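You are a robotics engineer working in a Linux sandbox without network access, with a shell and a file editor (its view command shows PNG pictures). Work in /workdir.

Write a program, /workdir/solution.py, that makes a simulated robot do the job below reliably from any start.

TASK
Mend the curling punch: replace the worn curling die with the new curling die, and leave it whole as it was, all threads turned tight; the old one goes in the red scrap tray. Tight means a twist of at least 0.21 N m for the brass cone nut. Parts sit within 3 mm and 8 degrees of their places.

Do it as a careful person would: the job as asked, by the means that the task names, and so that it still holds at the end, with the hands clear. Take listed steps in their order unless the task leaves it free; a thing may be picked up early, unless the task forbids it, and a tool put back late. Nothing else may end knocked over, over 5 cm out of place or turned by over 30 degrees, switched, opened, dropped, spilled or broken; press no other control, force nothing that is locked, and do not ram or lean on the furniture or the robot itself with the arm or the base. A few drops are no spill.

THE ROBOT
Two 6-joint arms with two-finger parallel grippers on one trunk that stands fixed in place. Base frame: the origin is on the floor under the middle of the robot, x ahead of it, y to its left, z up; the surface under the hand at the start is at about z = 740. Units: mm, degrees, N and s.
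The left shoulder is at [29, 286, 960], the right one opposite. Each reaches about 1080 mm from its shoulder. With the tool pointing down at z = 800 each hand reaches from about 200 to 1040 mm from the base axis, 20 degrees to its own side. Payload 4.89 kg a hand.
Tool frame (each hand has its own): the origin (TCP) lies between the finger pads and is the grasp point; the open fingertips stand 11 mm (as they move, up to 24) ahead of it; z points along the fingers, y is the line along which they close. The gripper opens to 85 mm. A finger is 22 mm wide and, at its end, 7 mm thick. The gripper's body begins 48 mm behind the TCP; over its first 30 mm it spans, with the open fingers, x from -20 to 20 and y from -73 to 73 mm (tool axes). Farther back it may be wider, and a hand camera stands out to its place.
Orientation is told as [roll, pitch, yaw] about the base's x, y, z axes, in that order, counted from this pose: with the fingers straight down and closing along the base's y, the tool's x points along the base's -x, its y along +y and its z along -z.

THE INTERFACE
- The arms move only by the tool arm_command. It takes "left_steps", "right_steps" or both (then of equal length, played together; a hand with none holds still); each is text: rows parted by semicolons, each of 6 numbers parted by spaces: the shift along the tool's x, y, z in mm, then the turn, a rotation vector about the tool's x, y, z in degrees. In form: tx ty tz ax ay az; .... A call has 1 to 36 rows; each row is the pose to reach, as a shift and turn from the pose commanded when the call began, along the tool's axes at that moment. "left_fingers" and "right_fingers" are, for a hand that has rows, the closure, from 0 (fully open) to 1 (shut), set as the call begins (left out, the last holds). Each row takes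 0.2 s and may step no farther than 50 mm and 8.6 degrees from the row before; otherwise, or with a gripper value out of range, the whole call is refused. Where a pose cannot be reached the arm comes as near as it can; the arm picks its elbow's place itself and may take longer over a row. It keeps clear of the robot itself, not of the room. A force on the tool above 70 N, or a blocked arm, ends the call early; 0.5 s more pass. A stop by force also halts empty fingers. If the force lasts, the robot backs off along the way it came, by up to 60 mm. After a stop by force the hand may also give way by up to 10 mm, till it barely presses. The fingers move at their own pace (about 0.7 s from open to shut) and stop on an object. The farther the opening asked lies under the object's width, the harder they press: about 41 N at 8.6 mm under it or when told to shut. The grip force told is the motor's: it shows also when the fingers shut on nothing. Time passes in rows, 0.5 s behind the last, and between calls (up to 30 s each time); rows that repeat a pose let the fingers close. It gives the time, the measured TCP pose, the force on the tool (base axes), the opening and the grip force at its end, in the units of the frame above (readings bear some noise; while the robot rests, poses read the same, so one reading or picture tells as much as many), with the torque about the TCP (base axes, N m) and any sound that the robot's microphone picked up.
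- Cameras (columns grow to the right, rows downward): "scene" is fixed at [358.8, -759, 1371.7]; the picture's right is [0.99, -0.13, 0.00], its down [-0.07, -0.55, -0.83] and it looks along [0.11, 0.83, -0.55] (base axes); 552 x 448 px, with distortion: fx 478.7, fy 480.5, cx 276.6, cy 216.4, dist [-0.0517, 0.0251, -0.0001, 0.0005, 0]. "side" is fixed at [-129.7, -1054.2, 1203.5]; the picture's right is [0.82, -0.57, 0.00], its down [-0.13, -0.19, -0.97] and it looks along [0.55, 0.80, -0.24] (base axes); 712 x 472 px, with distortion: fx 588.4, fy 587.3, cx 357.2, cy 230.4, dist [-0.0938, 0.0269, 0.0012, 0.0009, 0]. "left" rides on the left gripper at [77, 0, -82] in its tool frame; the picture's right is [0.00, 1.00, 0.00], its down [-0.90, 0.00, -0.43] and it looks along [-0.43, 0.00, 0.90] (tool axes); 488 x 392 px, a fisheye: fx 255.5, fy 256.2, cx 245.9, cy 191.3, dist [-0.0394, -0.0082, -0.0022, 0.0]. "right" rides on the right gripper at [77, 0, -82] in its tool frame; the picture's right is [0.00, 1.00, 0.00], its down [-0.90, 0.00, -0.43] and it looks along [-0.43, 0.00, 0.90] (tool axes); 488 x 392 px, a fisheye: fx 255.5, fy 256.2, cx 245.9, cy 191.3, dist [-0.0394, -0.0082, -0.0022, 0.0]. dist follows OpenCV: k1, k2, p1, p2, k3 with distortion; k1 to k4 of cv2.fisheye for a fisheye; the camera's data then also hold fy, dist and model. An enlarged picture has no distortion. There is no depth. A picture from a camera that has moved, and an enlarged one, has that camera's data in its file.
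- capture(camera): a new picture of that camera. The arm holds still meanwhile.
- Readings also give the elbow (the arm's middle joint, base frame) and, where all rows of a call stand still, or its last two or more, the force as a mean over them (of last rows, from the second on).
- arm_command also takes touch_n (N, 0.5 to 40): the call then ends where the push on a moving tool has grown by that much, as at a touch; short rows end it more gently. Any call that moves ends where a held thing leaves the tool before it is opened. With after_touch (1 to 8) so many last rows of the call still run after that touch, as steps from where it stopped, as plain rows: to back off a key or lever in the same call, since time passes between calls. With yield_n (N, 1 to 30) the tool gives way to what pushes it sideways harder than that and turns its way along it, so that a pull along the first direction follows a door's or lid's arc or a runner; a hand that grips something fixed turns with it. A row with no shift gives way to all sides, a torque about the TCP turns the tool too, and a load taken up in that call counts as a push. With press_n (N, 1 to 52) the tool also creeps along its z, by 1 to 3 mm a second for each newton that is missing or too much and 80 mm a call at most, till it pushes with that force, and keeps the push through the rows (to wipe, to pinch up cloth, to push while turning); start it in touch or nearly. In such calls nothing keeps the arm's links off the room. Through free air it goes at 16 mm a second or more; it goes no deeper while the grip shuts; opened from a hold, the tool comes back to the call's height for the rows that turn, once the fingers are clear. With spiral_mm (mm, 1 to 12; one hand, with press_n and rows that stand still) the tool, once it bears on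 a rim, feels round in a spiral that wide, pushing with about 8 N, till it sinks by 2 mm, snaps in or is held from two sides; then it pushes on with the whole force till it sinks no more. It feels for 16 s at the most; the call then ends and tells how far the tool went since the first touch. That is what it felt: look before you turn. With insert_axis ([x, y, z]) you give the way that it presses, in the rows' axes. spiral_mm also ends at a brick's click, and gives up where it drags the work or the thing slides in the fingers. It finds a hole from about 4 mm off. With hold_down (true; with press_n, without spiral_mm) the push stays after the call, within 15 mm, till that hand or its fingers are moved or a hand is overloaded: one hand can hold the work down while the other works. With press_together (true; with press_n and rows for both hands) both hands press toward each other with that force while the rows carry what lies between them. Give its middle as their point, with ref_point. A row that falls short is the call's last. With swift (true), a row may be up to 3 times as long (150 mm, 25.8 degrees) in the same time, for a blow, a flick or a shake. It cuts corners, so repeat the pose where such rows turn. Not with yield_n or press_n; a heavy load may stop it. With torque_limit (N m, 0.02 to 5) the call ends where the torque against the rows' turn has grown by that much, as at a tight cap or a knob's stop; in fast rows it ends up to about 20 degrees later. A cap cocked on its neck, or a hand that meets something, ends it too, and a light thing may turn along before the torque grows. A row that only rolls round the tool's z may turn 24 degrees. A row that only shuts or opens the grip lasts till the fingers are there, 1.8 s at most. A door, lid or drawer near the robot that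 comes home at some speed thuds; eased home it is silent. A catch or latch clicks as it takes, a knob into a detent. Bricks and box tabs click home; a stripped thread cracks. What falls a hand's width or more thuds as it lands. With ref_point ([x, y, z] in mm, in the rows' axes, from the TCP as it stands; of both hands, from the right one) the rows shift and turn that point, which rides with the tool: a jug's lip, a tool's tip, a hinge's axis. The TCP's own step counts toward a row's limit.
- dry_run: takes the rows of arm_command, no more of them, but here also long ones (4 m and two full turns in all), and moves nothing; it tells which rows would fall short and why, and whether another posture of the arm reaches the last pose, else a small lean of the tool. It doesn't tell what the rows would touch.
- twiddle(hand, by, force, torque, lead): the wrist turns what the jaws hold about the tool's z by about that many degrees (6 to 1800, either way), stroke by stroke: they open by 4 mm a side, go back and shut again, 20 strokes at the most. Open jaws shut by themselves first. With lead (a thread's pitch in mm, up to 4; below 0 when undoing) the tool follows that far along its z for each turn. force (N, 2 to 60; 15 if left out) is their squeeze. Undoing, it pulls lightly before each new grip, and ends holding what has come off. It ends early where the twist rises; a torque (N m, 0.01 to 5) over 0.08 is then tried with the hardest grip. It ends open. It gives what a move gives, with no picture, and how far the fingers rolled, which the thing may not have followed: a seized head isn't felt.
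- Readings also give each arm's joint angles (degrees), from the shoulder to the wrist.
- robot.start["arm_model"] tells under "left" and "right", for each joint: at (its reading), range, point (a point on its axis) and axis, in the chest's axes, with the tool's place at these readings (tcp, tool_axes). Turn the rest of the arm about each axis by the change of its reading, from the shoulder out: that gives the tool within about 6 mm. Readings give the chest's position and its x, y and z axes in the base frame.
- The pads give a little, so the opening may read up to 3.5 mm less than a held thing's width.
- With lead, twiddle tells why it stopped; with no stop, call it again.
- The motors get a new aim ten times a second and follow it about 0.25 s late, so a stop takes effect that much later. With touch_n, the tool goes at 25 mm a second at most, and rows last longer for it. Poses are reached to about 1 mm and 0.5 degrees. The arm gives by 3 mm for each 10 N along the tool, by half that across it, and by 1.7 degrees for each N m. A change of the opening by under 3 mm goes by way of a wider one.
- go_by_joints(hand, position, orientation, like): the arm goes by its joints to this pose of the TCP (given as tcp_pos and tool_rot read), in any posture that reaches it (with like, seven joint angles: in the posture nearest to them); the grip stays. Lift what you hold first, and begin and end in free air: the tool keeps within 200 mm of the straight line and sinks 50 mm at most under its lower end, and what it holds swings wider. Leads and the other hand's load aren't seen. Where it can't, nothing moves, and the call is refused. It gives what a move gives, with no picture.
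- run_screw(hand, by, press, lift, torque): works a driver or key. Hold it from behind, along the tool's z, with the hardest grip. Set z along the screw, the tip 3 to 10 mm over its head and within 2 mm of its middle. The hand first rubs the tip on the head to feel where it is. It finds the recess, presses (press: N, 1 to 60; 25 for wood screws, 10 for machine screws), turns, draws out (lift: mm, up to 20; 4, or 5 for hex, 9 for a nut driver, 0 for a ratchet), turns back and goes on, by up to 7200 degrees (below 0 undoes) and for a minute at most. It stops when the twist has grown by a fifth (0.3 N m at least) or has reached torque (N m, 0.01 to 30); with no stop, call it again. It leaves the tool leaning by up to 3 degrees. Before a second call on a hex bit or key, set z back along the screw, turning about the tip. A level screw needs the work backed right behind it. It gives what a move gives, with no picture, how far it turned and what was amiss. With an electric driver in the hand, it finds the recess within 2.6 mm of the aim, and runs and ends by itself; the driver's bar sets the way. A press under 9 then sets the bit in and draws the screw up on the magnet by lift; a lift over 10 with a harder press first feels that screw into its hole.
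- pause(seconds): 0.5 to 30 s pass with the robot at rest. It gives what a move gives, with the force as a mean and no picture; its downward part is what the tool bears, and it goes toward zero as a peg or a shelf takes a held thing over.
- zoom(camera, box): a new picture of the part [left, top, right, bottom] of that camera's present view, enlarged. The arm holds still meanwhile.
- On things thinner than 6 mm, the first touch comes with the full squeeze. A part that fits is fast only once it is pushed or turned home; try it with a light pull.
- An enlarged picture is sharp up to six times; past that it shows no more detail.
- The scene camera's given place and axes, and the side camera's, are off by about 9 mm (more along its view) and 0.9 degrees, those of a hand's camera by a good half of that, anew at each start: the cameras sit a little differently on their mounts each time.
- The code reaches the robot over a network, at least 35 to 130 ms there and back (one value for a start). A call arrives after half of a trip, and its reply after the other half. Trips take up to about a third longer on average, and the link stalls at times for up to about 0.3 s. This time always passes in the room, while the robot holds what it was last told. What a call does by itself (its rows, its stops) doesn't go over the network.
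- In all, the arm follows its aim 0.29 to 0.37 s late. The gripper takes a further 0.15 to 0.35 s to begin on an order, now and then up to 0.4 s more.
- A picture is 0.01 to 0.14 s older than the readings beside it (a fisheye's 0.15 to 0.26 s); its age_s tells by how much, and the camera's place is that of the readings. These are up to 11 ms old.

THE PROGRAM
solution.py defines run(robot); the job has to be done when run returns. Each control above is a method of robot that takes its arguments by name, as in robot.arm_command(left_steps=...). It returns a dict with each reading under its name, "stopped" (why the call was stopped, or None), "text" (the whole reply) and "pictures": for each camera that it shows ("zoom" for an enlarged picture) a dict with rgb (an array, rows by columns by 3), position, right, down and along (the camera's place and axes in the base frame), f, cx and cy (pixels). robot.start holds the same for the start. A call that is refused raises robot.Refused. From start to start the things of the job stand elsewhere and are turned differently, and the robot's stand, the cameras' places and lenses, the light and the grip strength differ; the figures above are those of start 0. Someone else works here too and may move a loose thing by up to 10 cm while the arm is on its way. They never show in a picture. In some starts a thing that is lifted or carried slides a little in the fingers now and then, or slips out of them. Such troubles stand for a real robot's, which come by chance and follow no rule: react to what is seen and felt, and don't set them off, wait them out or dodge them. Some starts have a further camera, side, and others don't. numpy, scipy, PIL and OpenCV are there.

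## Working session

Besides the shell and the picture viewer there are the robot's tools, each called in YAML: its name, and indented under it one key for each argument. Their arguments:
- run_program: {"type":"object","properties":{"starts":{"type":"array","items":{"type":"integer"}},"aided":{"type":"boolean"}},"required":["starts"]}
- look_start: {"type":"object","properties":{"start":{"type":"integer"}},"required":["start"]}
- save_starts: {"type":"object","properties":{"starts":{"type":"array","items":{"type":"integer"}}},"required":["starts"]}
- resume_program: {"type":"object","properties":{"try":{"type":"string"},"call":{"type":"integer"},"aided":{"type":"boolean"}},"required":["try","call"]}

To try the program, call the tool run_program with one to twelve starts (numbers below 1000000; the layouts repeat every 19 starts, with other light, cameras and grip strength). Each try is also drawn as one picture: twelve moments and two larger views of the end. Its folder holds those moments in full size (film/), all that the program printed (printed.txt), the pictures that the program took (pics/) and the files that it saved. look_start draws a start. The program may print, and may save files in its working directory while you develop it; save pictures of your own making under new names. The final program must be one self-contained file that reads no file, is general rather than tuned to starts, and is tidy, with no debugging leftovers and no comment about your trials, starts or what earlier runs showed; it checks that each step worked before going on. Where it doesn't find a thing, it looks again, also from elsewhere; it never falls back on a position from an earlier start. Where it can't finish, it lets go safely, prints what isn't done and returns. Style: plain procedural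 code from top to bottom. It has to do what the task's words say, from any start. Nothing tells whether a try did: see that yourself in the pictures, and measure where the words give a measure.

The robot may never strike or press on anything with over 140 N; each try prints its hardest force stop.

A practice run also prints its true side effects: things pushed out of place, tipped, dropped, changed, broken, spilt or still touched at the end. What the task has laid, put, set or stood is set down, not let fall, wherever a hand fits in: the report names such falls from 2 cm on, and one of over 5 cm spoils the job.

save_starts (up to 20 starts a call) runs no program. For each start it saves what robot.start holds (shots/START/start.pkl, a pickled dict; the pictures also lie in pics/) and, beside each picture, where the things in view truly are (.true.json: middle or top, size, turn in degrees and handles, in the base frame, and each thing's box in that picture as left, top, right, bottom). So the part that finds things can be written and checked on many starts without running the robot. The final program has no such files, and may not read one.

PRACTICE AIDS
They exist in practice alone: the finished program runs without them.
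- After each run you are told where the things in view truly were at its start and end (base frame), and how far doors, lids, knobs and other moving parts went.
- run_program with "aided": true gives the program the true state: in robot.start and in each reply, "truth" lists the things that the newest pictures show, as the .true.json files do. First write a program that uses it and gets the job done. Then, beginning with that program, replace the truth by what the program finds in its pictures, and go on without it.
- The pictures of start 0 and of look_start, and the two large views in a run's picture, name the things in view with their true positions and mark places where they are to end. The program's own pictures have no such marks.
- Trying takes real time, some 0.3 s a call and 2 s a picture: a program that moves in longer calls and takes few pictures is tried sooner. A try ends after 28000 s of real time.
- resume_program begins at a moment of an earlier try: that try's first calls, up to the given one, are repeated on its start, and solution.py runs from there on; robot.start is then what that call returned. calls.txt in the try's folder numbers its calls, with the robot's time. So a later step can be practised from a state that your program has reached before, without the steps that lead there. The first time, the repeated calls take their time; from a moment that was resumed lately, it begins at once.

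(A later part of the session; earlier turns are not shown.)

View /workdir/pics/m0.png

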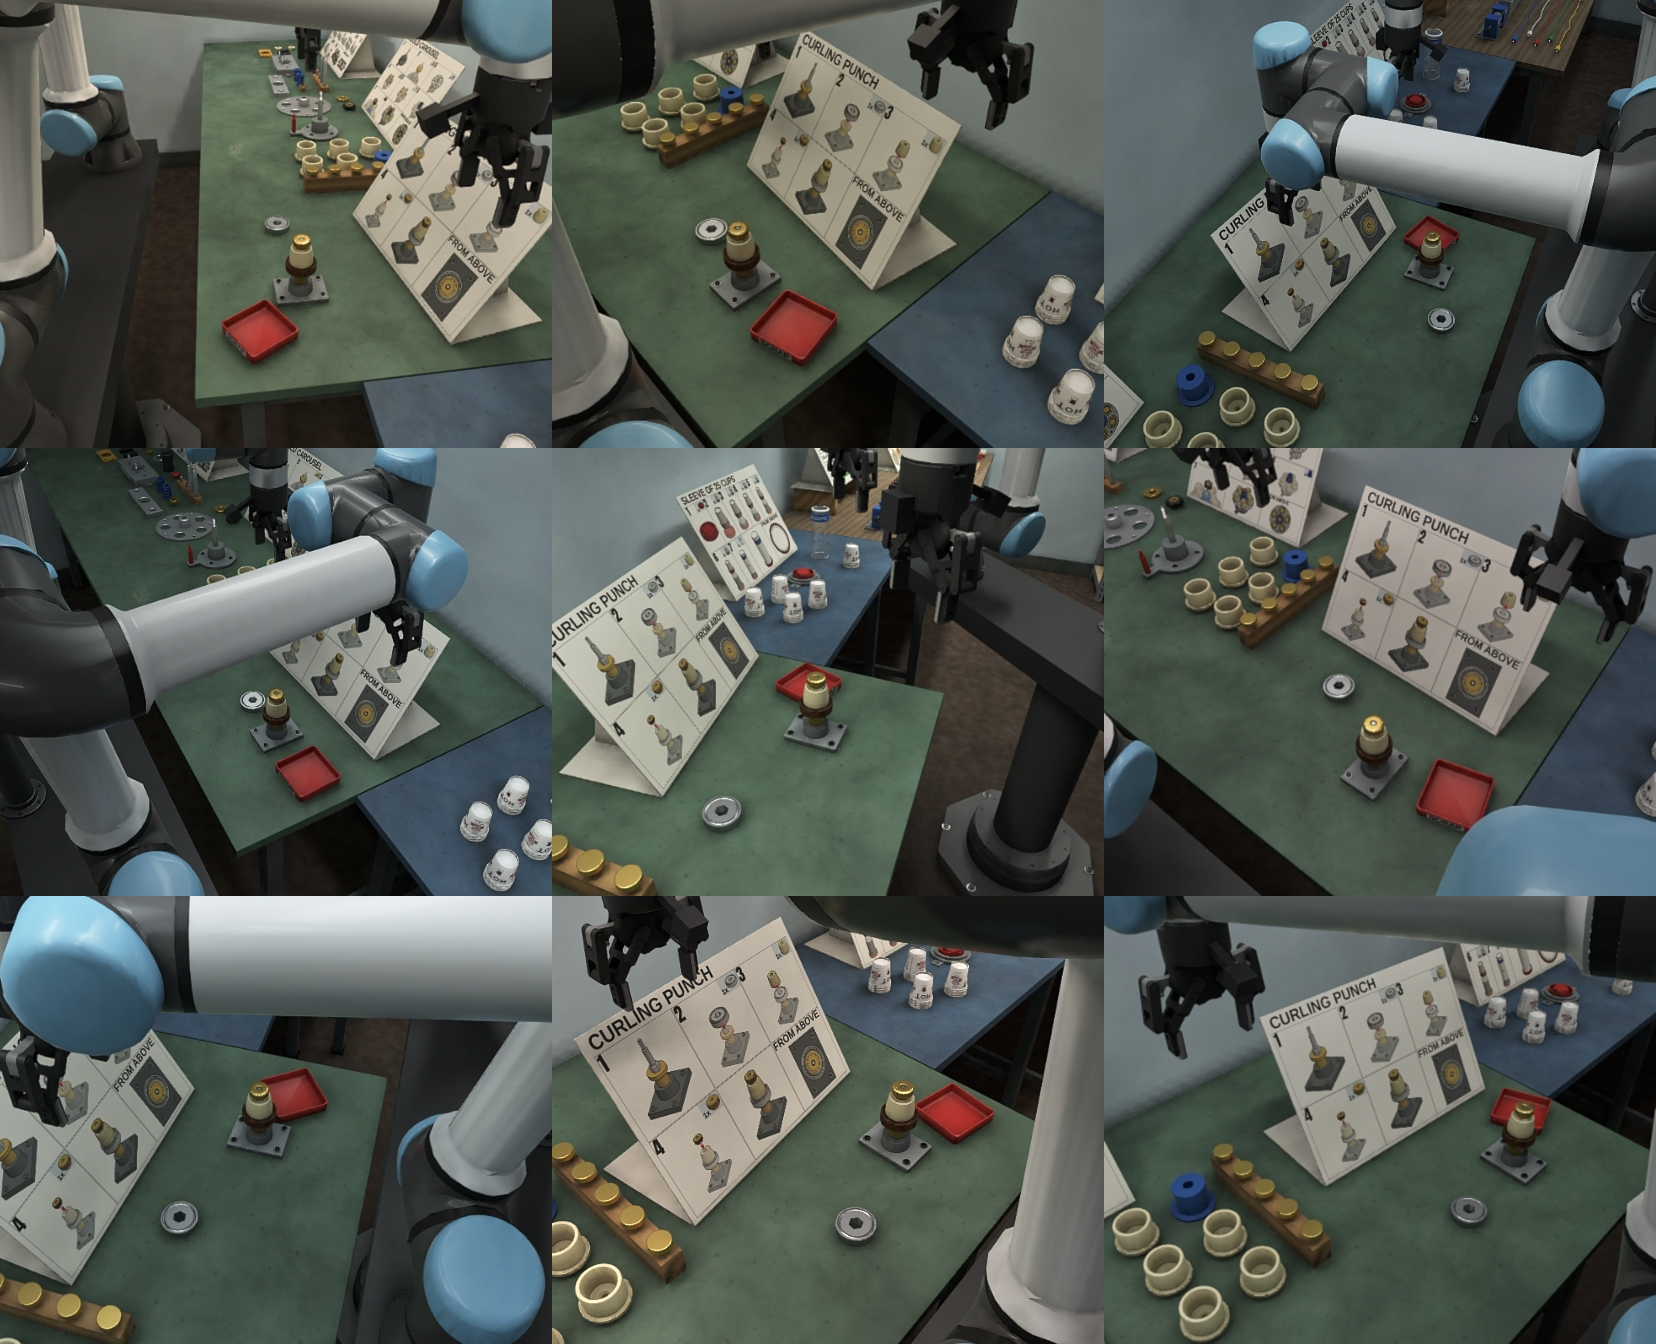

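View /workdir/pics/m1.png

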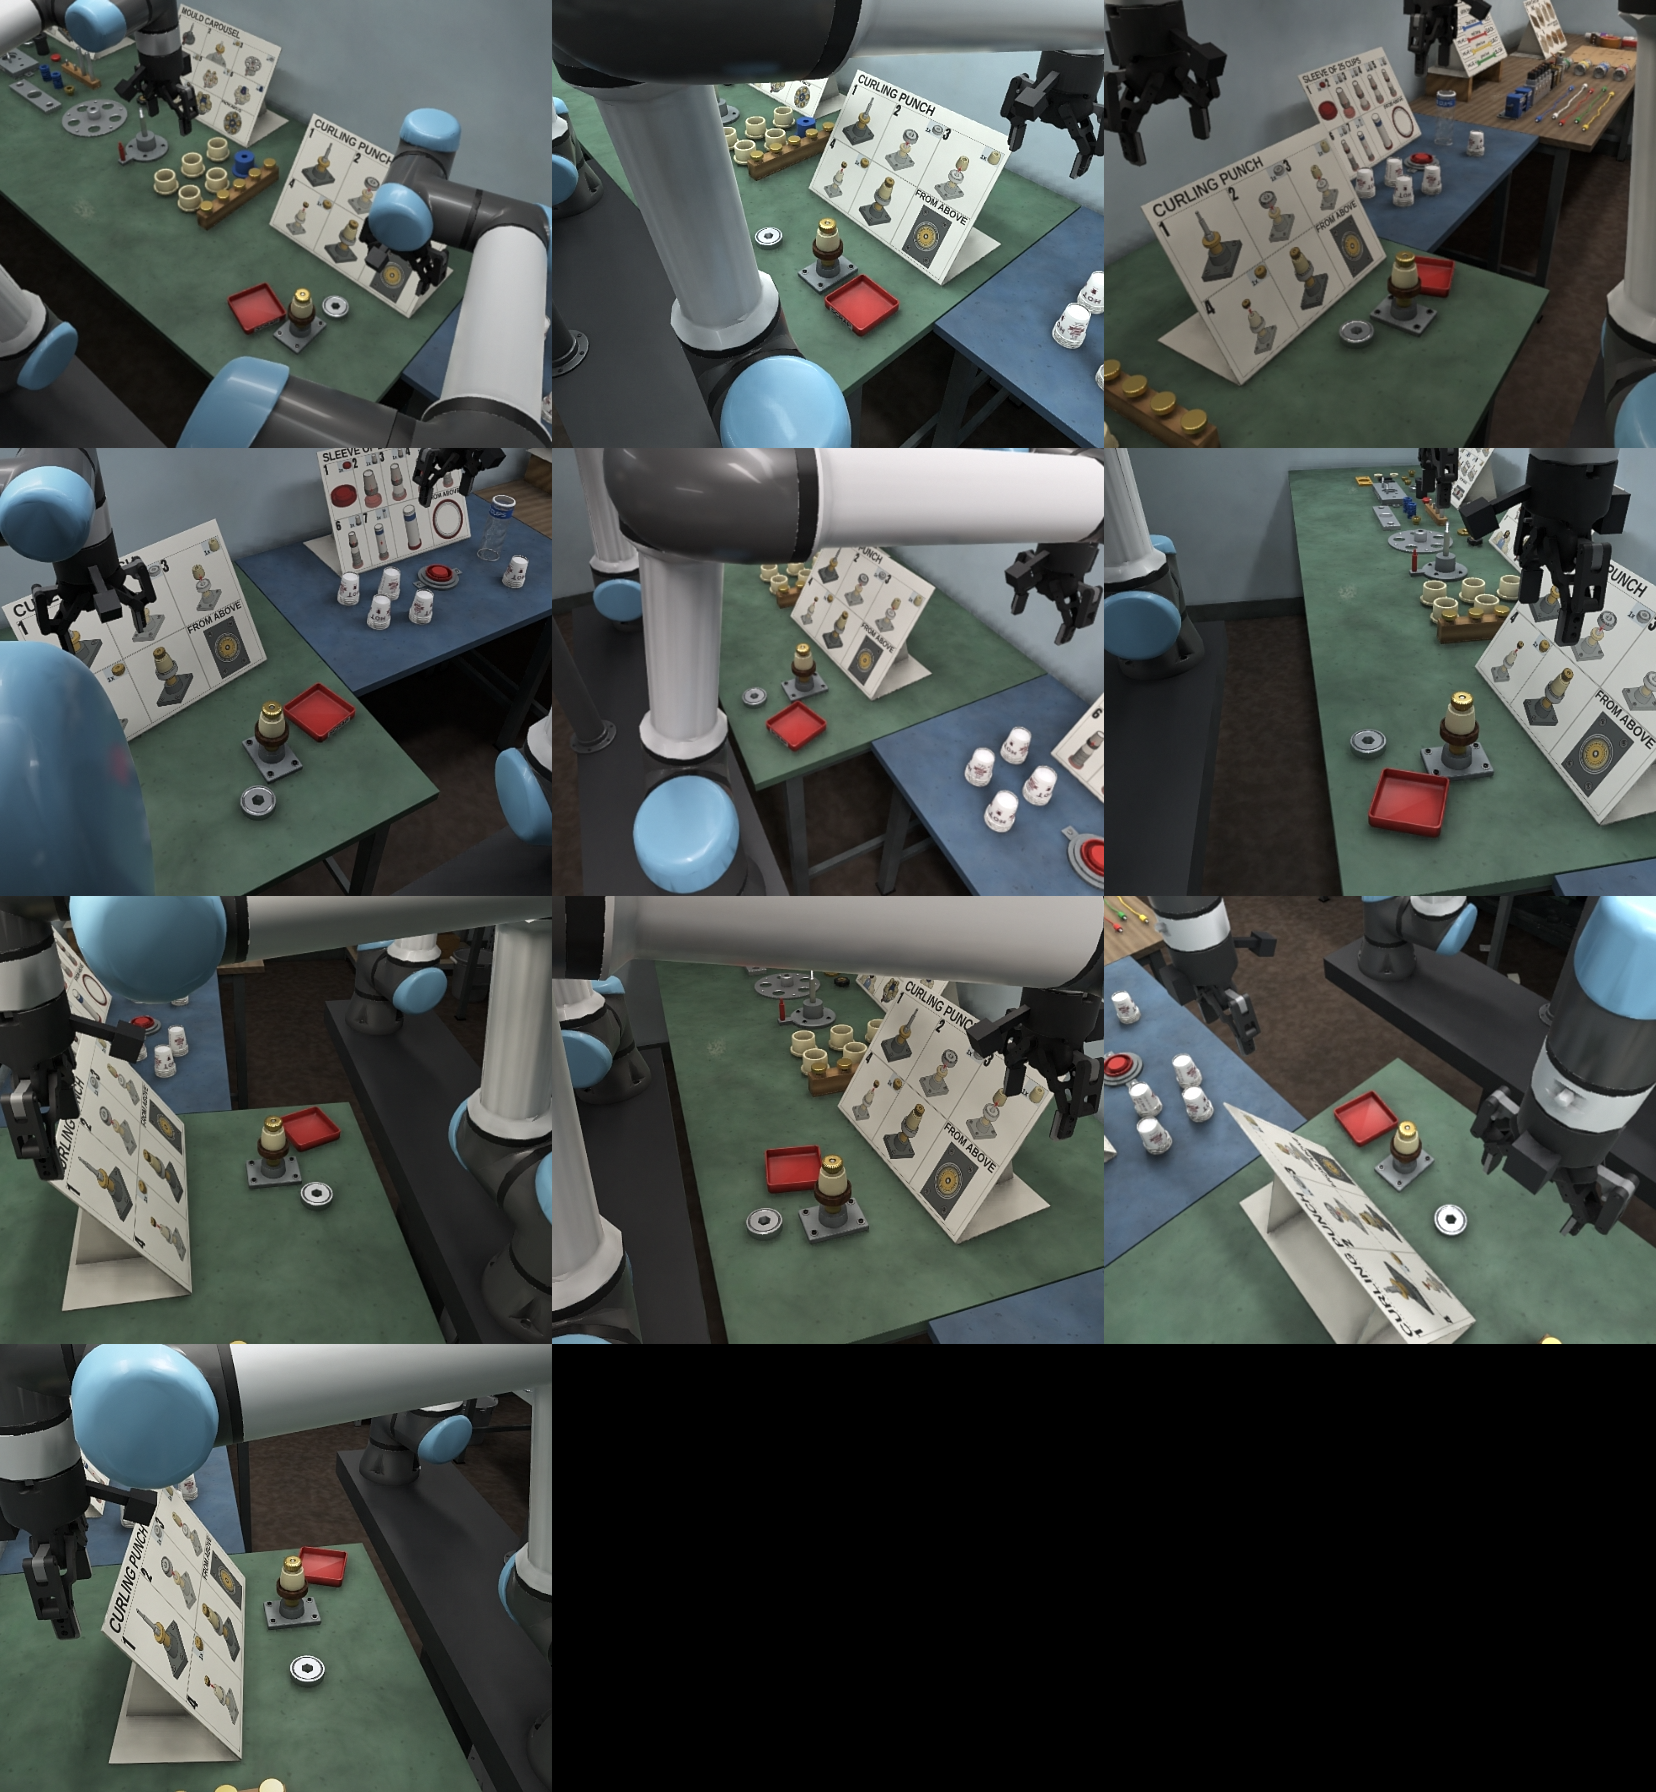

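```bash
cd /workdir; cat > solution.py <<'E'
import numpy as np
from PIL import Image
def run(robot):
    import os
    print(os.getcwd(), dir(robot))
    for box in ([30,20,310,330],[40,130,160,260],[120,80,230,200],[180,30,290,150],[100,190,200,320],[170,150,260,260],[220,110,310,220],[300,170,400,290],[270,300,340,360],[350,170,450,260]):
        r=robot.zoom(camera='scene',box=box)
        print(r['text'], {k:(v if k!='rgb' else v.shape) for k,v in r['pictures']['zoom'].items()})
E
```

```text
(no output)
```

run_program:
  starts: [7]

```text
start 7: the program ran to its end; ended at 1 s after 10 calls; force stops 0; side effects: none; picture: runs/002_start7/film.png
truly, at the start (base frame, mm): new curling die middle [331.0, 179.0, 748.0], turned -158.0 degrees; nylon pilot cone middle [385.0, 10.0, 835.0], turned -90.0 degrees; brass cone nut middle [385.0, 10.0, 861.0], turned -90.0 degrees; worn curling die middle [385.0, 10.0, 810.0], turned -90.0 degrees; red scrap tray top [352.0, -114.0, 744.0], turned -10.0 degrees; curling punch leaflet middle [625.0, 134.0, 873.0], turned -82.0 degrees; brass ejector middle [595.0, 395.0, 774.0], turned -90.0 degrees; brass ejector middle [537.0, 395.0, 774.0], turned -90.0 degrees; brass ejector middle [653.0, 395.0, 774.0], turned -90.0 degrees; brass ejector middle [479.0, 395.0, 774.0], turned -90.0 degrees; brass ejector middle [711.0, 395.0, 774.0], turned -90.0 degrees; five-cup stack middle [600.0, -380.0, 773.0], turned -140.0 degrees; five-cup stack middle [705.0, -370.0, 773.0], turned -90.0 degrees; nylon cup mould middle [592.0, 478.0, 764.0], turned -90.0 degrees; blue clamp bell middle [695.0, 474.0, 765.0], turned -90.0 degrees; nylon cup mould middle [495.0, 478.0, 764.0], turned -90.0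 degrees
truly, at the end (base frame, mm): new curling die middle [331.0, 179.0, 748.0], turned -158.0 degrees; nylon pilot cone middle [385.0, 10.0, 835.0], turned -90.0 degrees; brass cone nut middle [385.0, 10.0, 861.0], turned -90.0 degrees; worn curling die middle [385.0, 10.0, 810.0], turned -90.0 degrees; red scrap tray top [352.0, -114.0, 744.0], turned -10.0 degrees; curling punch leaflet middle [625.0, 134.0, 873.0], turned -82.0 degrees; brass ejector middle [595.0, 395.0, 774.0], turned -90.0 degrees; brass ejector middle [537.0, 395.0, 774.0], turned -90.0 degrees; brass ejector middle [653.0, 395.0, 774.0], turned -90.0 degrees; brass ejector middle [479.0, 395.0, 774.0], turned -90.0 degrees; brass ejector middle [711.0, 395.0, 774.0], turned -90.0 degrees; five-cup stack middle [600.0, -380.0, 773.0], turned -140.0 degrees; five-cup stack middle [705.0, -370.0, 773.0], turned -90.0 degrees; nylon cup mould middle [592.0, 478.0, 764.0], turned -90.0 degrees; blue clamp bell middle [695.0, 474.0, 765.0], turned -90.0 degrees; nylon cup mould middle [495.0, 478.0, 764.0], turned -90.0 degrees
), 'f': 1993.6, 'cx': 887.3, 'cy': 298.5, 'age_s': 0.035, 'rgb': (449, 552, 3)}
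3.73 times; it has an f, cx and cy of its own {'position': array([  43. ,  594.9, 1431.4]), 'right': array([-0.7616, -0.6481,  0.    ]), 'down': array([-0.4442,  0.5219, -0.7282]), 'along': array([ 0.472 , -0.5546, -0.6853]), 'f': 2165.7, 'cx': 657.2, 'cy': 510.3, 'age_s': 0.048, 'rgb': (449, 552, 3)}
3.72 times; it has an f, cx and cy of its own {'position': array([  43. ,  594.9, 1431.4]), 'right': array([-0.7616, -0.6481,  0.    ]), 'down': array([-0.4442,  0.5219, -0.7282]), 'along': array([ 0.472 , -0.5546, -0.6853]), 'f': 2159.6, 'cx': 432.0, 'cy': 695.7, 'age_s': 0.051, 'rgb': (449, 552, 3)}
3.45 times; it has an f, cx and cy of its own {'position': array([  43. ,  594.9, 1431.4]), 'right': array([-0.7616, -0.6481,  0.    ]), 'down': array([-0.4442,  0.5219, -0.7282]), 'along': array([ 0.472 , -0.5546, -0.6853]), 'f': 2000.1, 'cx': 714.6, 'cy': 91.0, 'age_s': 0.02, 'rgb': (449, 552, 3)}
4.09 times; it has an f, cx and cy of its own {'position': array([  43. ,  594.9, 1431.4]), 'right': array([-0.7616, -0.6481,  0.    ]), 'down': array([-0.4442,  0.5219, -0.7282]), 'along': array([ 0.472 , -0.5546, -0.6853]), 'f': 2373.9, 'cx': 528.7, 'cy': 271.2, 'age_s': 0.047, 'rgb': (449, 552, 3)}
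4.09 times; it has an f, cx and cy of its own {'position': array([  43. ,  594.9, 1431.4]), 'right': array([-0.7616, -0.6481,  0.    ]), 'down': array([-0.4442,  0.5219, -0.7282]), 'along': array([ 0.472 , -0.5546, -0.6853]), 'f': 2373.9, 'cx': 323.6, 'cy': 434.7, 'age_s': 0.05, 'rgb': (449, 552, 3)}
3.75 times; it has an f, cx and cy of its own {'position': array([  43. ,  594.9, 1431.4]), 'right': array([-0.7616, -0.6481,  0.    ]), 'down': array([-0.4442,  0.5219, -0.7282]), 'along': array([ 0.472 , -0.5546, -0.6853]), 'f': 2173.3, 'cx': 0.3, 'cy': 173.6, 'age_s': 0.043, 'rgb': (449, 552, 3)}
7.46 times; it has an f, cx and cy of its own {'position': array([  43. ,  594.9, 1431.4]), 'right': array([-0.7616, -0.6481,  0.    ]), 'down': array([-0.4442,  0.5219, -0.7282]), 'along': array([ 0.472 , -0.5546, -0.6853]), 'f': 4328.4, 'cx': 63.5, 'cy': -622.1, 'age_s': 0.046, 'rgb': (449, 552, 3)}
4.99 times; it has an f, cx and cy of its own {'position': array([  43. ,  594.9, 1431.4]), 'right': array([-0.7616, -0.6481,  0.    ]), 'down': array([-0.4442,  0.5219, -0.7282]), 'along': array([ 0.472 , -0.5546, -0.6853]), 'f': 2892.3, 'cx': -341.4, 'cy': 231.5, 'age_s': 0.049, 'rgb': (449, 552, 3)}
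```

```bash
cd /workdir; ls -R runs/002_start7; cat runs/002_start7/calls.txt; head -c 1000 runs/002_start7/printed.txt; cat > mont.py <<'E'
import sys
from PIL import Image, ImageDraw
def mont(files,out,cols=3,scale=1):
    ims=[Image.open(f).convert('RGB') for f in files]
    w=int(max(i.width for i in ims)*scale);h=int(max(i.height for i in ims)*scale)
    rows=(len(ims)+cols-1)//cols
    W=Image.new('RGB',(w*cols,h*rows))
    for k,i in enumerate(ims):
        i=i.resize((int(i.width*scale),int(i.height*scale)),Image.LANCZOS)
        ImageDraw.Draw(i).text((3,3),'/'.join(files[k].split('/')[-3:]),fill=(255,255,0))
        W.paste(i,(w*(k%cols),h*(k//cols)))
    W.save(out)
if __name__=='__main__':
    mont(sys.argv[4:],sys.argv[1],int(sys.argv[2]),float(sys.argv[3]))
E
python3 mont.py pics/m.png 3 1 $(ls runs/002_start7/pics/*zoom*.png | tail -9)
```

```text
runs/002_start7:
calls.txt
film
film.png
pics
printed.txt
solution.py

runs/002_start7/film:
00_0s.png
01_0s.png
02_0s.png
03_0s.png
04_0s.png
05_0s.png
06_1s.png
07_1s.png
08_1s.png
09_1s.png
10_1s.png
11_1s.png

runs/002_start7/pics:
000_left.json
000_left.png
000_right.json
000_right.png
000_scene.json
000_scene.png
000_side.json
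000_side.png
001_zoom.json
001_zoom.png
002_zoom.json
002_zoom.png
003_zoom.json
003_zoom.png
004_zoom.json
004_zoom.png
005_zoom.json
005_zoom.png
006_zoom.json
006_zoom.png
007_zoom.json
007_zoom.png
008_zoom.json
008_zoom.png
009_zoom.json
009_zoom.png
010_zoom.json
010_zoom.png
1 0.1 s zoom
2 0.2 s zoom
3 0.3 s zoom
4 0.3 s zoom
5 0.4 s zoom
6 0.5 s zoom
7 0.5 s zoom
8 0.6 s zoom
9 0.7 s zoom
10 0.7 s zoom
/workdir/runs/002_start7 ['Refused', '__class__', '__delattr__', '__dict__', '__dir__', '__doc__', '__eq__', '__firstlineno__', '__format__', '__ge__', '__getattr__', '__getattribute__', '__getstate__', '__gt__', '__hash__', '__init__', '__init_subclass__', '__le__', '__lt__', '__module__', '__ne__', '__new__', '__reduce__', '__reduce_ex__', '__repr__', '__setattr__', '__sizeof__', '__static_attributes__', '__str__', '__subclasshook__', '__weakref__', '_answer', '_n', 'start']
1.44 times; it has an f, cx and cy of its own {'position': array([  43. ,  594.9, 1431.4]), 'right': array([-0.7616, -0.6481,  0.    ]), 'down': array([-0.4442,  0.5219, -0.7282]), 'along': array([ 0.472 , -0.5546, -0.6853]), 'f': 833.2, 'cx': 417.2, 'cy': 284.8, 'age_s': 0.032, 'rgb': (449, 552, 3)}
3.44 times; it has an f, cx and cy of its own {'position': array([  43. ,  594.9, 1431.4]), 'right': array([-0.7616, -0.6481,  0.    ]), 'down': array([-0.4442,  0.5219, -0.7282]), 'along': array([ 0.472 , -0.5546, -
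```

View /workdir/pics/m.png

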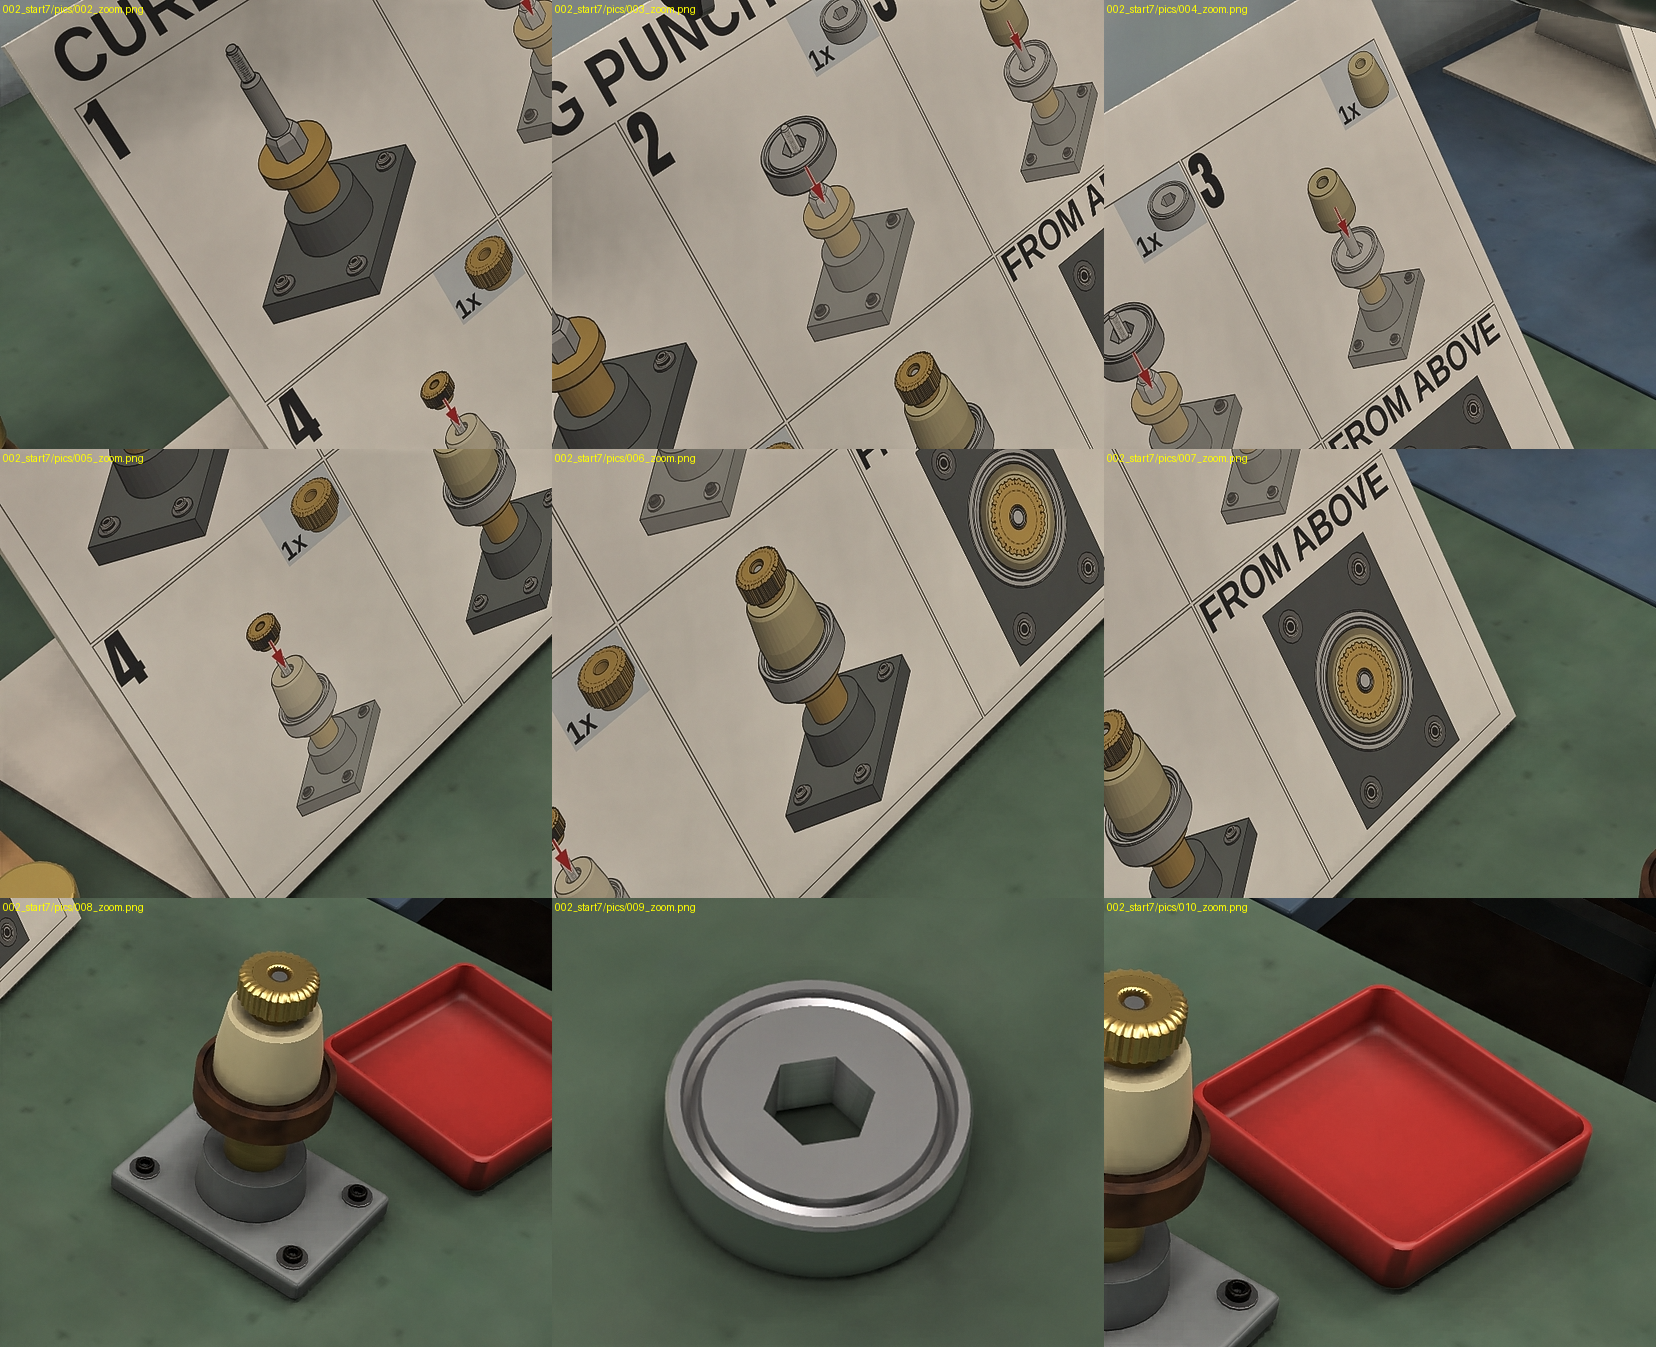

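```bash
cd /workdir; cat > base.py <<'E'
import numpy as np, cv2, pickle
from scipy.spatial.transform import Rotation as Rot
DOWN=np.diag([-1.,1,-1])
class S: pass
def rot(yaw,pitch=0,roll=0):
    return Rot.from_euler('xyz',[roll,pitch,yaw],degrees=True).as_matrix()@DOWN
def note(r,tag=''):
    S.last.update({k:v for k,v in r.items() if k not in('pictures',)})
    h=S.hand
    extra=[l for l in r['text'].split('\n') if not l.startswith(('left_','right_','chest','clock'))]
    print(f"#{S.robot._n} {tag} t={r.get('clock')} p={r.get(h+'_tcp_pos')} r={r.get(h+'_tool_rot')} F={r.get(h+'_ft_force')} T={r.get(h+'_ft_torque')} w={r.get(h+'_grip_width')} g={r.get(h+'_gripper_force')} j7={r.get(h+'_joint angles',[0])[-1]} stop={r['stopped']} pics={list(r['pictures'])}",extra)
    return r
def pose(h=None):
    h=h or S.hand
    a=S.last[h+'_tool_rot']
    return np.array(S.last[h+'_tcp_pos']),rot(a[2],a[1],a[0])
def rows(p,R,h=None,step=40,turn=8,hold=0):
    p0,R0=pose(h)
    d=R0.T@(np.array(p,float)-p0); w=Rot.from_matrix(R0.T@R).as_rotvec(degrees=True)
    n=max(1,int(np.ceil(max(np.linalg.norm(d)/step,np.linalg.norm(w)/turn))))
    L=[np.r_[d,w]*(i+1)/n for i in range(n)]
    L+= [L[-1]]*hold
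    return '; '.join(' '.join('%.3f'%x for x in l) for l in L)
def move(p,R,h=None,fingers=None,step=40,turn=8,hold=0,tag='move',**kw):
    h=h or S.hand
    a={h+'_steps':rows(p,R,h,step,turn,hold)}
    if fingers is not None:a[h+'_fingers']=fingers
    return note(S.robot.arm_command(**a,**kw),tag)
def grip(f,n=1):
    h=S.hand
    return note(S.robot.arm_command(**{h+'_steps':'; '.join(['0 0 0 0 0 0']*n),h+'_fingers':f}),'grip')
def project(pic,P):
    d=np.array(P,float)-pic['position']
    c=np.stack([d@pic['right'],d@pic['down'],d@pic['along']],-1).reshape(-1,3)
    K=np.array([[pic['f'],0,pic['cx']],[0,pic.get('fy',pic['f']),pic['cy']],[0,0,1]])
    if pic.get('model')=='fisheye':
        return cv2.fisheye.projectPoints(c[None],np.zeros(3),np.zeros(3),K,np.array(pic['dist'],float))[0].reshape(-1,2)
    return cv2.projectPoints(c,np.zeros(3),np.zeros(3),K,np.array(pic.get('dist',np.zeros(5)),float))[0].reshape(-1,2)
def look(P,rad,tag='z'):
    h=S.hand
    pic=S.robot.capture(camera=h)['pictures'][h]
    u=project(pic,P)[0]; s=rad*pic['f']/np.linalg.norm(P-pic['position'])
    box=[int(max(0,u[0]-s*1.25)),int(max(0,u[1]-s)),int(min(488,u[0]+s*1.25)),int(min(392,u[1]+s))]
    r=S.robot.zoom(camera=h,box=box)
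    print('#',S.robot._n,'zoom',box,r['text'],list(r))
    pickle.dump((r['pictures']['zoom'],pic,pose(),r.get('truth')),open(f'{tag}_{S.robot._n:03d}.pkl','wb'))
    return r
def truth(name):
    for t in S.last['truth']:
        if t['name']==name: return t
def init(robot,hand='left'):
    S.robot=robot;S.hand=hand;S.last=dict(robot.start)
E
cat base.py > solution.py; cat >> solution.py <<'E'
def run(robot):
    init(robot)
    print(type(robot.start['truth']))
    P=np.array([385,10,861.])
    move([450,-450,1100],rot(0),'right')
    move([385,10,1060],rot(0))
    look(P,60)
    for yaw in (0,-60,-120,60,120,0):
        move([385,10,920],rot(yaw))
        look(P,45)
    move([385,10,864],rot(0),fingers=0.45)
    move([385,10,866],rot(0))
    look(P,45)
    note(robot.twiddle(hand='left',by=-1800,force=30,torque=0.6,lead=-1.25),'twiddle')
    look(P,45)
E
```

```text
(no output)
```

run_program:
  starts: [7]
  aided: true

```text
start 7: the program ran to its end; ended at 97 s after 29 calls; force stops 0; side effects: none; picture: runs/003_start7/film.png
truly, at the start (base frame, mm): new curling die middle [331.0, 179.0, 748.0], turned -158.0 degrees; nylon pilot cone middle [385.0, 10.0, 835.0], turned -90.0 degrees; brass cone nut middle [385.0, 10.0, 861.0], turned -90.0 degrees; worn curling die middle [385.0, 10.0, 810.0], turned -90.0 degrees; red scrap tray top [352.0, -114.0, 744.0], turned -10.0 degrees; curling punch leaflet middle [625.0, 134.0, 873.0], turned -82.0 degrees; brass ejector middle [595.0, 395.0, 774.0], turned -90.0 degrees; brass ejector middle [537.0, 395.0, 774.0], turned -90.0 degrees; brass ejector middle [653.0, 395.0, 774.0], turned -90.0 degrees; brass ejector middle [479.0, 395.0, 774.0], turned -90.0 degrees; brass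 ejector middle [711.0, 395.0, 774.0], turned -90.0 degrees; five-cup stack middle [600.0, -380.0, 773.0], turned -140.0 degrees; five-cup stack middle [705.0, -370.0, 773.0], turned -90.0 degrees; nylon cup mould middle [592.0, 478.0, 764.0], turned -90.0 degrees; blue clamp bell middle [695.0, 474.0, 765.0], turned -90.0 degrees; nylon cup mould middle [495.0, 478.0, 764.0], turned -90.0 degrees
truly, at the end (base frame, mm): new curling die middle [331.0, 179.0, 748.0], turned -158.0 degrees; nylon pilot cone middle [385.0, 10.0, 835.0], turned 17.0 degrees; brass cone nut middle [385.0, 10.0, 861.0], turned -69.0 degrees; worn curling die middle [385.0, 10.0, 810.0], turned -85.0 degrees; red scrap tray top [352.0, -114.0, 744.0], turned -10.0 degrees; red scrap tray middle [352.0, -114.0, 751.0], turned -10.0 degrees; curling punch leaflet middle [625.0, 134.0, 873.0], turned -82.0 degrees; five-cup stack middle [570.0, -475.0, 773.0], turned -70.0 degrees; five-cup stack middle [600.0, -380.0, 773.0], turned -140.0 degrees; five-cup stack middle [675.0, -465.0, 773.0], turned -15.0 degrees; brass ejector middle [479.0, 395.0, 774.0], turned -90.0 degrees; five-cup stack middle [705.0, -370.0, 773.0], turned -90.0 degrees; brass ejector middle [537.0, 395.0, 774.0], turned -90.0 degrees; brass ejector middle [595.0, 395.0, 774.0], turned -90.0 degrees
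'2.49 times; it has an f, cx and cy of its own', 'truth', 'pictures']
#12 move t=11.2 p=[384.8, 10.0, 920.8] r=[-0.2, -0.1, -119.7] F=[-0.4, -0.6, -0.1] T=[0.01, 0.01, 0.03] w=85.3 g=0.2 j7=-83.0 stop=None pics=[] ["left joints allow a turn about the tool's z of: [90.0, -250.0]"]
# 14 zoom [158, 132, 337, 275] 2.49 times; it has an f, cx and cy of its own ['stopped', 'text', '2.49 times; it has an f, cx and cy of its own', 'truth', 'pictures']
#15 move t=16.6 p=[385.0, 10.2, 919.7] r=[0.0, -0.1, 60.0] F=[-0.1, -0.2, -0.4] T=[0.01, 0.0, 0.0] w=85.3 g=0.0 j7=96.8 stop=None pics=[] ["left joints allow a turn about the tool's z of: [270.0, -70.0]"]
# 17 zoom [154, 133, 333, 277] 2.48 times; it has an f, cx and cy of its own ['stopped', 'text', '2.48 times; it has an f, cx and cy of its own', 'truth', 'pictures']
#18 move t=19.1 p=[385.1, 10.2, 919.7] r=[0.0, 0.0, 120.0] F=[0.1, -0.3, -0.2] T=[-0.02, 0.01, 0.01] w=85.3 g=0.0 j7=156.8 stop=None pics=[] ["left joints allow a turn about the tool's z of: [330.0, -10.0]"]
# 20 zoom [154, 132, 334, 276] 2.47 times; it has an f, cx and cy of its own ['stopped', 'text', '2.47 times; it has an f, cx and cy of its own', 'truth', 'pictures']
#21 move t=22.9 p=[384.9, 10.1, 920.3] r=[-0.1, 0.0, 0.1] F=[0.1, -0.3, 0.6] T=[0.0, -0.02, 0.02] w=85.3 g=0.0 j7=36.8 stop=None pics=[] ["left joints allow a turn about the tool's z of: [210.0, -130.0]"]
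# 23 zoom [156, 135, 334, 278] 2.49 times; it has an f, cx and cy of its own ['stopped', 'text', '2.49 times; it has an f, cx and cy of its own', 'truth', 'pictures']
#24 move t=24.8 p=[386.6, 11.0, 865.3] r=[-0.1, 0.0, 0.1] F=[-0.9, -0.1, -0.5] T=[0.05, 0.02, -0.01] w=47.2 g=0.1 j7=36.6 stop=None pics=[] ["left joints allow a turn about the tool's z of: [210.0, -130.0]"]
#25 move t=25.7 p=[385.3, 9.8, 865.3] r=[-0.1, -0.1, -0.4] F=[0.2, -0.1, -0.5] T=[0.0, -0.03, 0.0] w=47.2 g=0.1 j7=36.3 stop=None pics=[] ["left joints allow a turn about the tool's z of: [210.0, -130.0]"]
# 27 zoom [122, 166, 370, 364] 1.41 times; it has an f, cx and cy of its own ['stopped', 'text', '1.41 times; it has an f, cx and cy of its own', 'truth', 'pictures']
#28 twiddle t=96.7 p=[385.1, 10.1, 867.9] r=[0.4, -0.1, 109.4] F=[-0.5, -0.1, -0.3] T=[0.0, -0.01, 0.0] w=58.6 g=0.1 j7=146.0 stop=None pics=[] ['fingers rolled: -830.0', 'strokes: 6']
# 30 zoom [120, 159, 366, 356] 1.46 times; it has an f, cx and cy of its own ['stopped', 'text', '1.46 times; it has an f, cx and cy of its own', 'truth', 'pictures']
```

```bash
cd /workdir; head -12 runs/003_start7/printed.txt | cut -c1-250; ls runs/003_start7/pics runs/003_start7; python3 mont.py pics/m.png 3 1 $(ls runs/003_start7/pics/*zoom*.png | tail -9)
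```

```text
<class 'list'>
#2 move t=2.2 p=[588.8, 257.6, 1064.9] r=[0.0, 0.0, 0.0] F=[1.1, 1.3, 0.7] T=[0.01, 0.0, 0.0] w=85.3 g=0.0 j7=3.0 stop=None pics=[] ["right joints allow a turn about the tool's z of: [200.0, -150.0]"]
#3 move t=4.7 p=[383.5, 10.2, 1058.5] r=[0.1, -0.1, 0.0] F=[1.2, -0.3, -0.7] T=[-0.03, 0.02, -0.02] w=85.3 g=0.1 j7=36.9 stop=None pics=[] ["left joints allow a turn about the tool's z of: [210.0, -130.0]"]
# 5 zoom [178, 95, 311, 201] 3.38 times; it has an f, cx and cy of its own ['stopped', 'text', '3.38 times; it has an f, cx and cy of its own', 'truth', 'pictures']
#6 move t=6.3 p=[385.8, 8.7, 920.5] r=[0.0, 0.0, 0.0] F=[0.2, 0.5, -0.3] T=[-0.01, -0.01, 0.02] w=85.3 g=0.0 j7=36.8 stop=None pics=[] ["left joints allow a turn about the tool's z of: [210.0, -130.0]"]
# 8 zoom [158, 133, 336, 277] 2.50 times; it has an f, cx and cy of its own ['stopped', 'text', '2.50 times; it has an f, cx and cy of its own', 'truth', 'pictures']
#9 move t=8.8 p=[385.3, 10.6, 920.6] r=[-0.1, -0.1, -60.2] F=[-0.8, 0.3, -0.4] T=[-0.03, -0.02, 0.0] w=85.3 g=0.1 j7=-23.6 stop=None pics=[] ["left joints allow a turn about the tool's z of: [150.0, -190.0]"]
# 11 zoom [157, 135, 335, 278] 2.49 times; it has an f, cx and cy of its own ['stopped', 'text', '2.49 times; it has an f, cx and cy of its own', 'truth', 'pictures']
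#12 move t=11.2 p=[384.8, 10.0, 920.8] r=[-0.2, -0.1, -119.7] F=[-0.4, -0.6, -0.1] T=[0.01, 0.01, 0.03] w=85.3 g=0.2 j7=-83.0 stop=None pics=[] ["left joints allow a turn about the tool's z of: [90.0, -250.0]"]
# 14 zoom [158, 132, 337, 275] 2.49 times; it has an f, cx and cy of its own ['stopped', 'text', '2.49 times; it has an f, cx and cy of its own', 'truth', 'pictures']
#15 move t=16.6 p=[385.0, 10.2, 919.7] r=[0.0, -0.1, 60.0] F=[-0.1, -0.2, -0.4] T=[0.01, 0.0, 0.0] w=85.3 g=0.0 j7=96.8 stop=None pics=[] ["left joints allow a turn about the tool's z of: [270.0, -70.0]"]
# 17 zoom [154, 133, 333, 277] 2.48 times; it has an f, cx and cy of its own ['stopped', 'text', '2.48 times; it has an f, cx and cy of its own', 'truth', 'pictures']
runs/003_start7:
calls.txt
film
film.png
pics
printed.txt
solution.py
z_005.pkl
z_008.pkl
z_011.pkl
z_014.pkl
z_017.pkl
z_020.pkl
z_023.pkl
z_027.pkl
z_030.pkl

runs/003_start7/pics:
000_left.json
000_left.png
000_right.json
000_right.png
000_scene.json
000_scene.png
000_side.json
000_side.png
003_left.json
003_left.png
004_zoom.json
004_zoom.png
007_left.json
007_left.png
008_zoom.json
008_zoom.png
010_left.json
010_left.png
011_zoom.json
011_zoom.png
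013_left.json
013_left.png
014_zoom.json
014_zoom.png
017_left.json
017_left.png
018_zoom.json
018_zoom.png
020_left.json
020_left.png
021_zoom.json
021_zoom.png
024_left.json
024_left.png
025_zoom.json
025_zoom.png
028_left.json
028_left.png
029_zoom.json
029_zoom.png
032_left.json
032_left.png
033_zoom.json
033_zoom.png
```

View /workdir/pics/m.png

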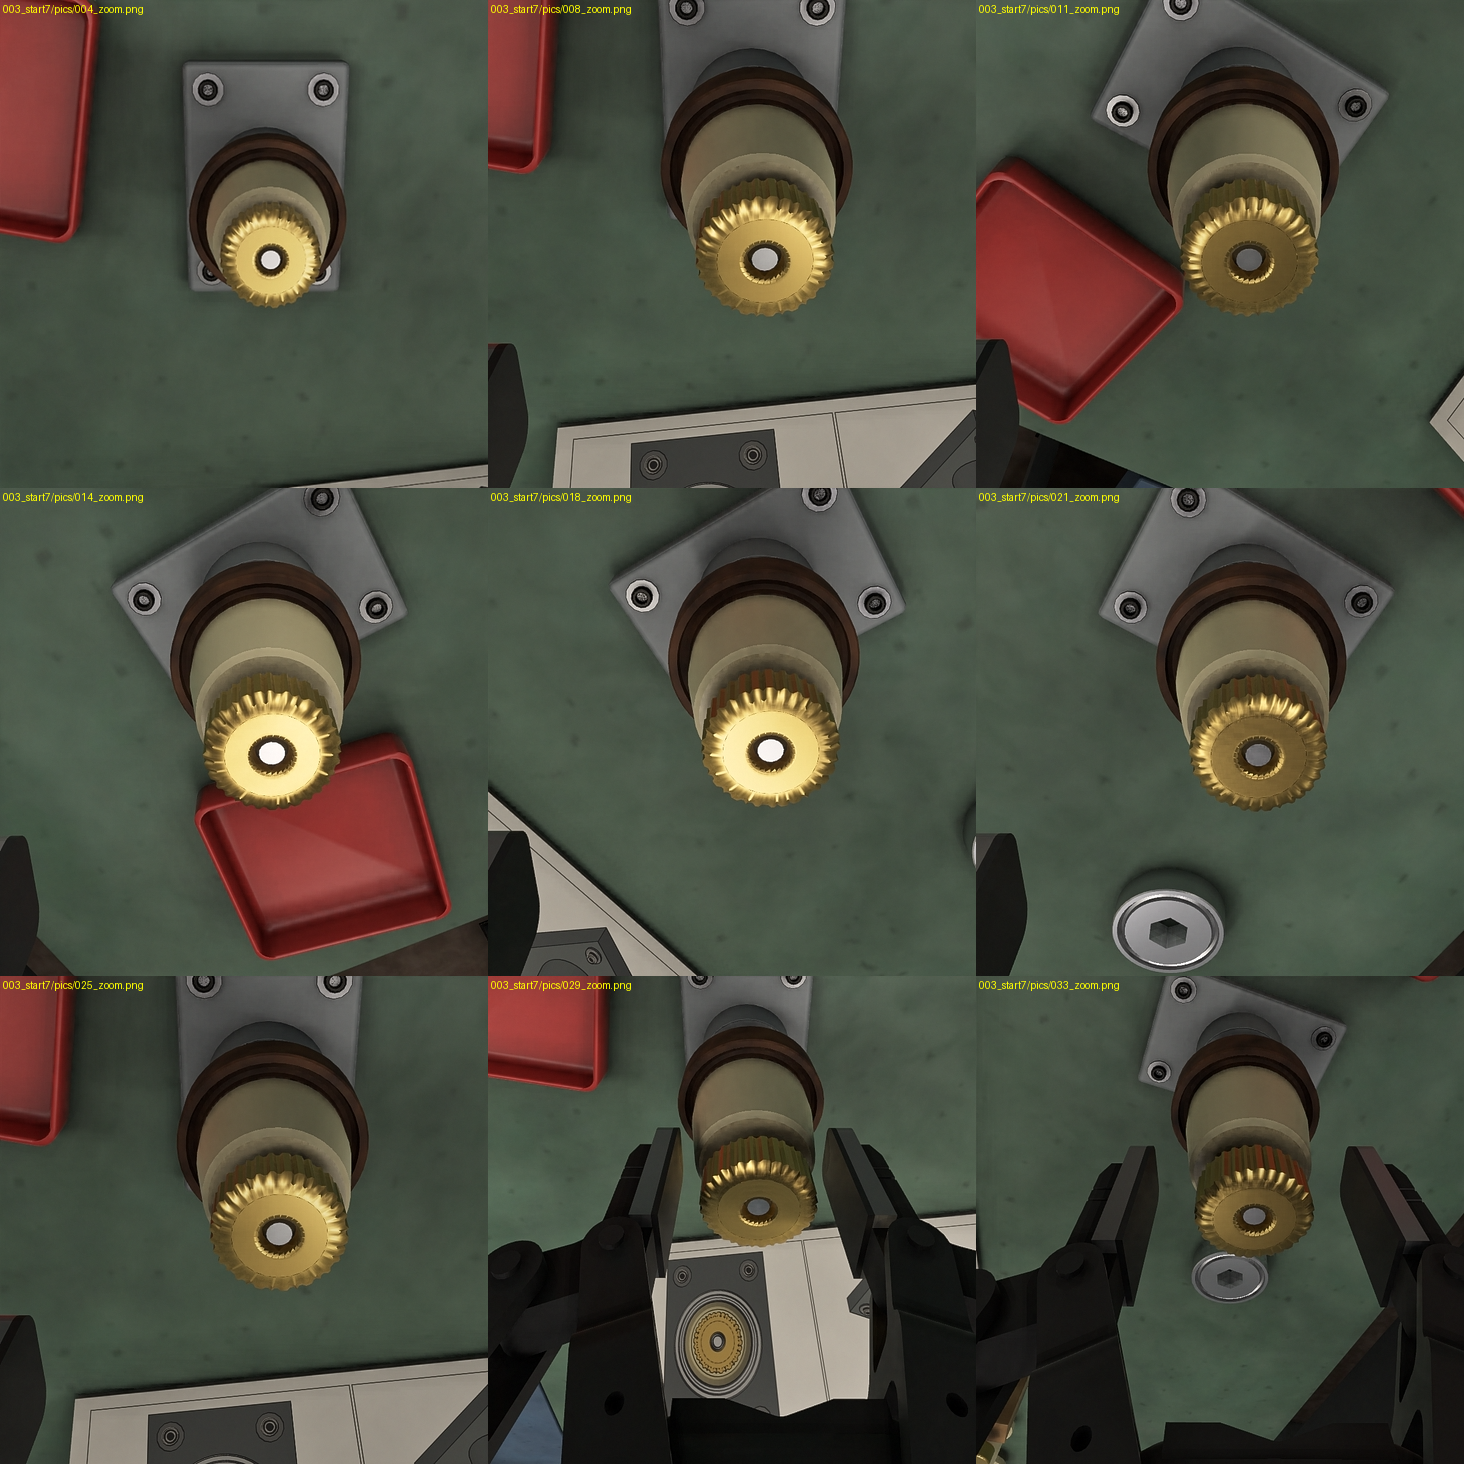

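```bash
cd /workdir; python3 - <<'E'
s=open('base.py').read()
s=s.replace("if not l.startswith(('left_','right_','chest','clock'))","if not l.startswith(('left_','right_','chest','clock','left joints','right joints'))")
s=s.replace(" pics={list(r['pictures'])}","")
s=s.replace("print('#',S.robot._n,'zoom',box,r['text'],list(r))","S.last['truth']=r.get('truth');print('#',S.robot._n,'zoom',[(t['name'][:9],t.get('centre'),t['yaw'],t.get('tilt')) for t in r.get('truth',[]) if 'cone' in t['name'] or 'die' in t['name']])")
s+='''
def settle(p,R,**kw):
    move(p,R,**kw)
    for i in range(2):
        if np.linalg.norm(pose()[0]-p)>0.35: move(p,R,tag='fix')
def tips(w): return 11+np.sqrt(57.15**2-(w/2-4.9)**2)-43
def shut(w): return 1-w/85.4
'''
open('base.py','w').write(s)
E
cat base.py > solution.py; cat >> solution.py <<'E'
def run(robot):
    init(robot)
    P=np.array([385,10,861.])
    move([450,-450,1100],rot(0),'right')
    move([385,10,1060],rot(0))
    settle([385,10,920],rot(0),fingers=shut(46))
    settle([385,10,881],rot(0))
    look(P,45)
    for i in range(5):
        r=note(robot.twiddle(hand='left',by=-1800,force=30,torque=0.6,lead=-1.25),'twiddle')
        look(P,45)
        if r['left_gripper_force']>5: break
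    p,R=pose()
    move(p+[0,0,30],R,step=5)
    look(P,60)
E
```

```text
(no output)
```

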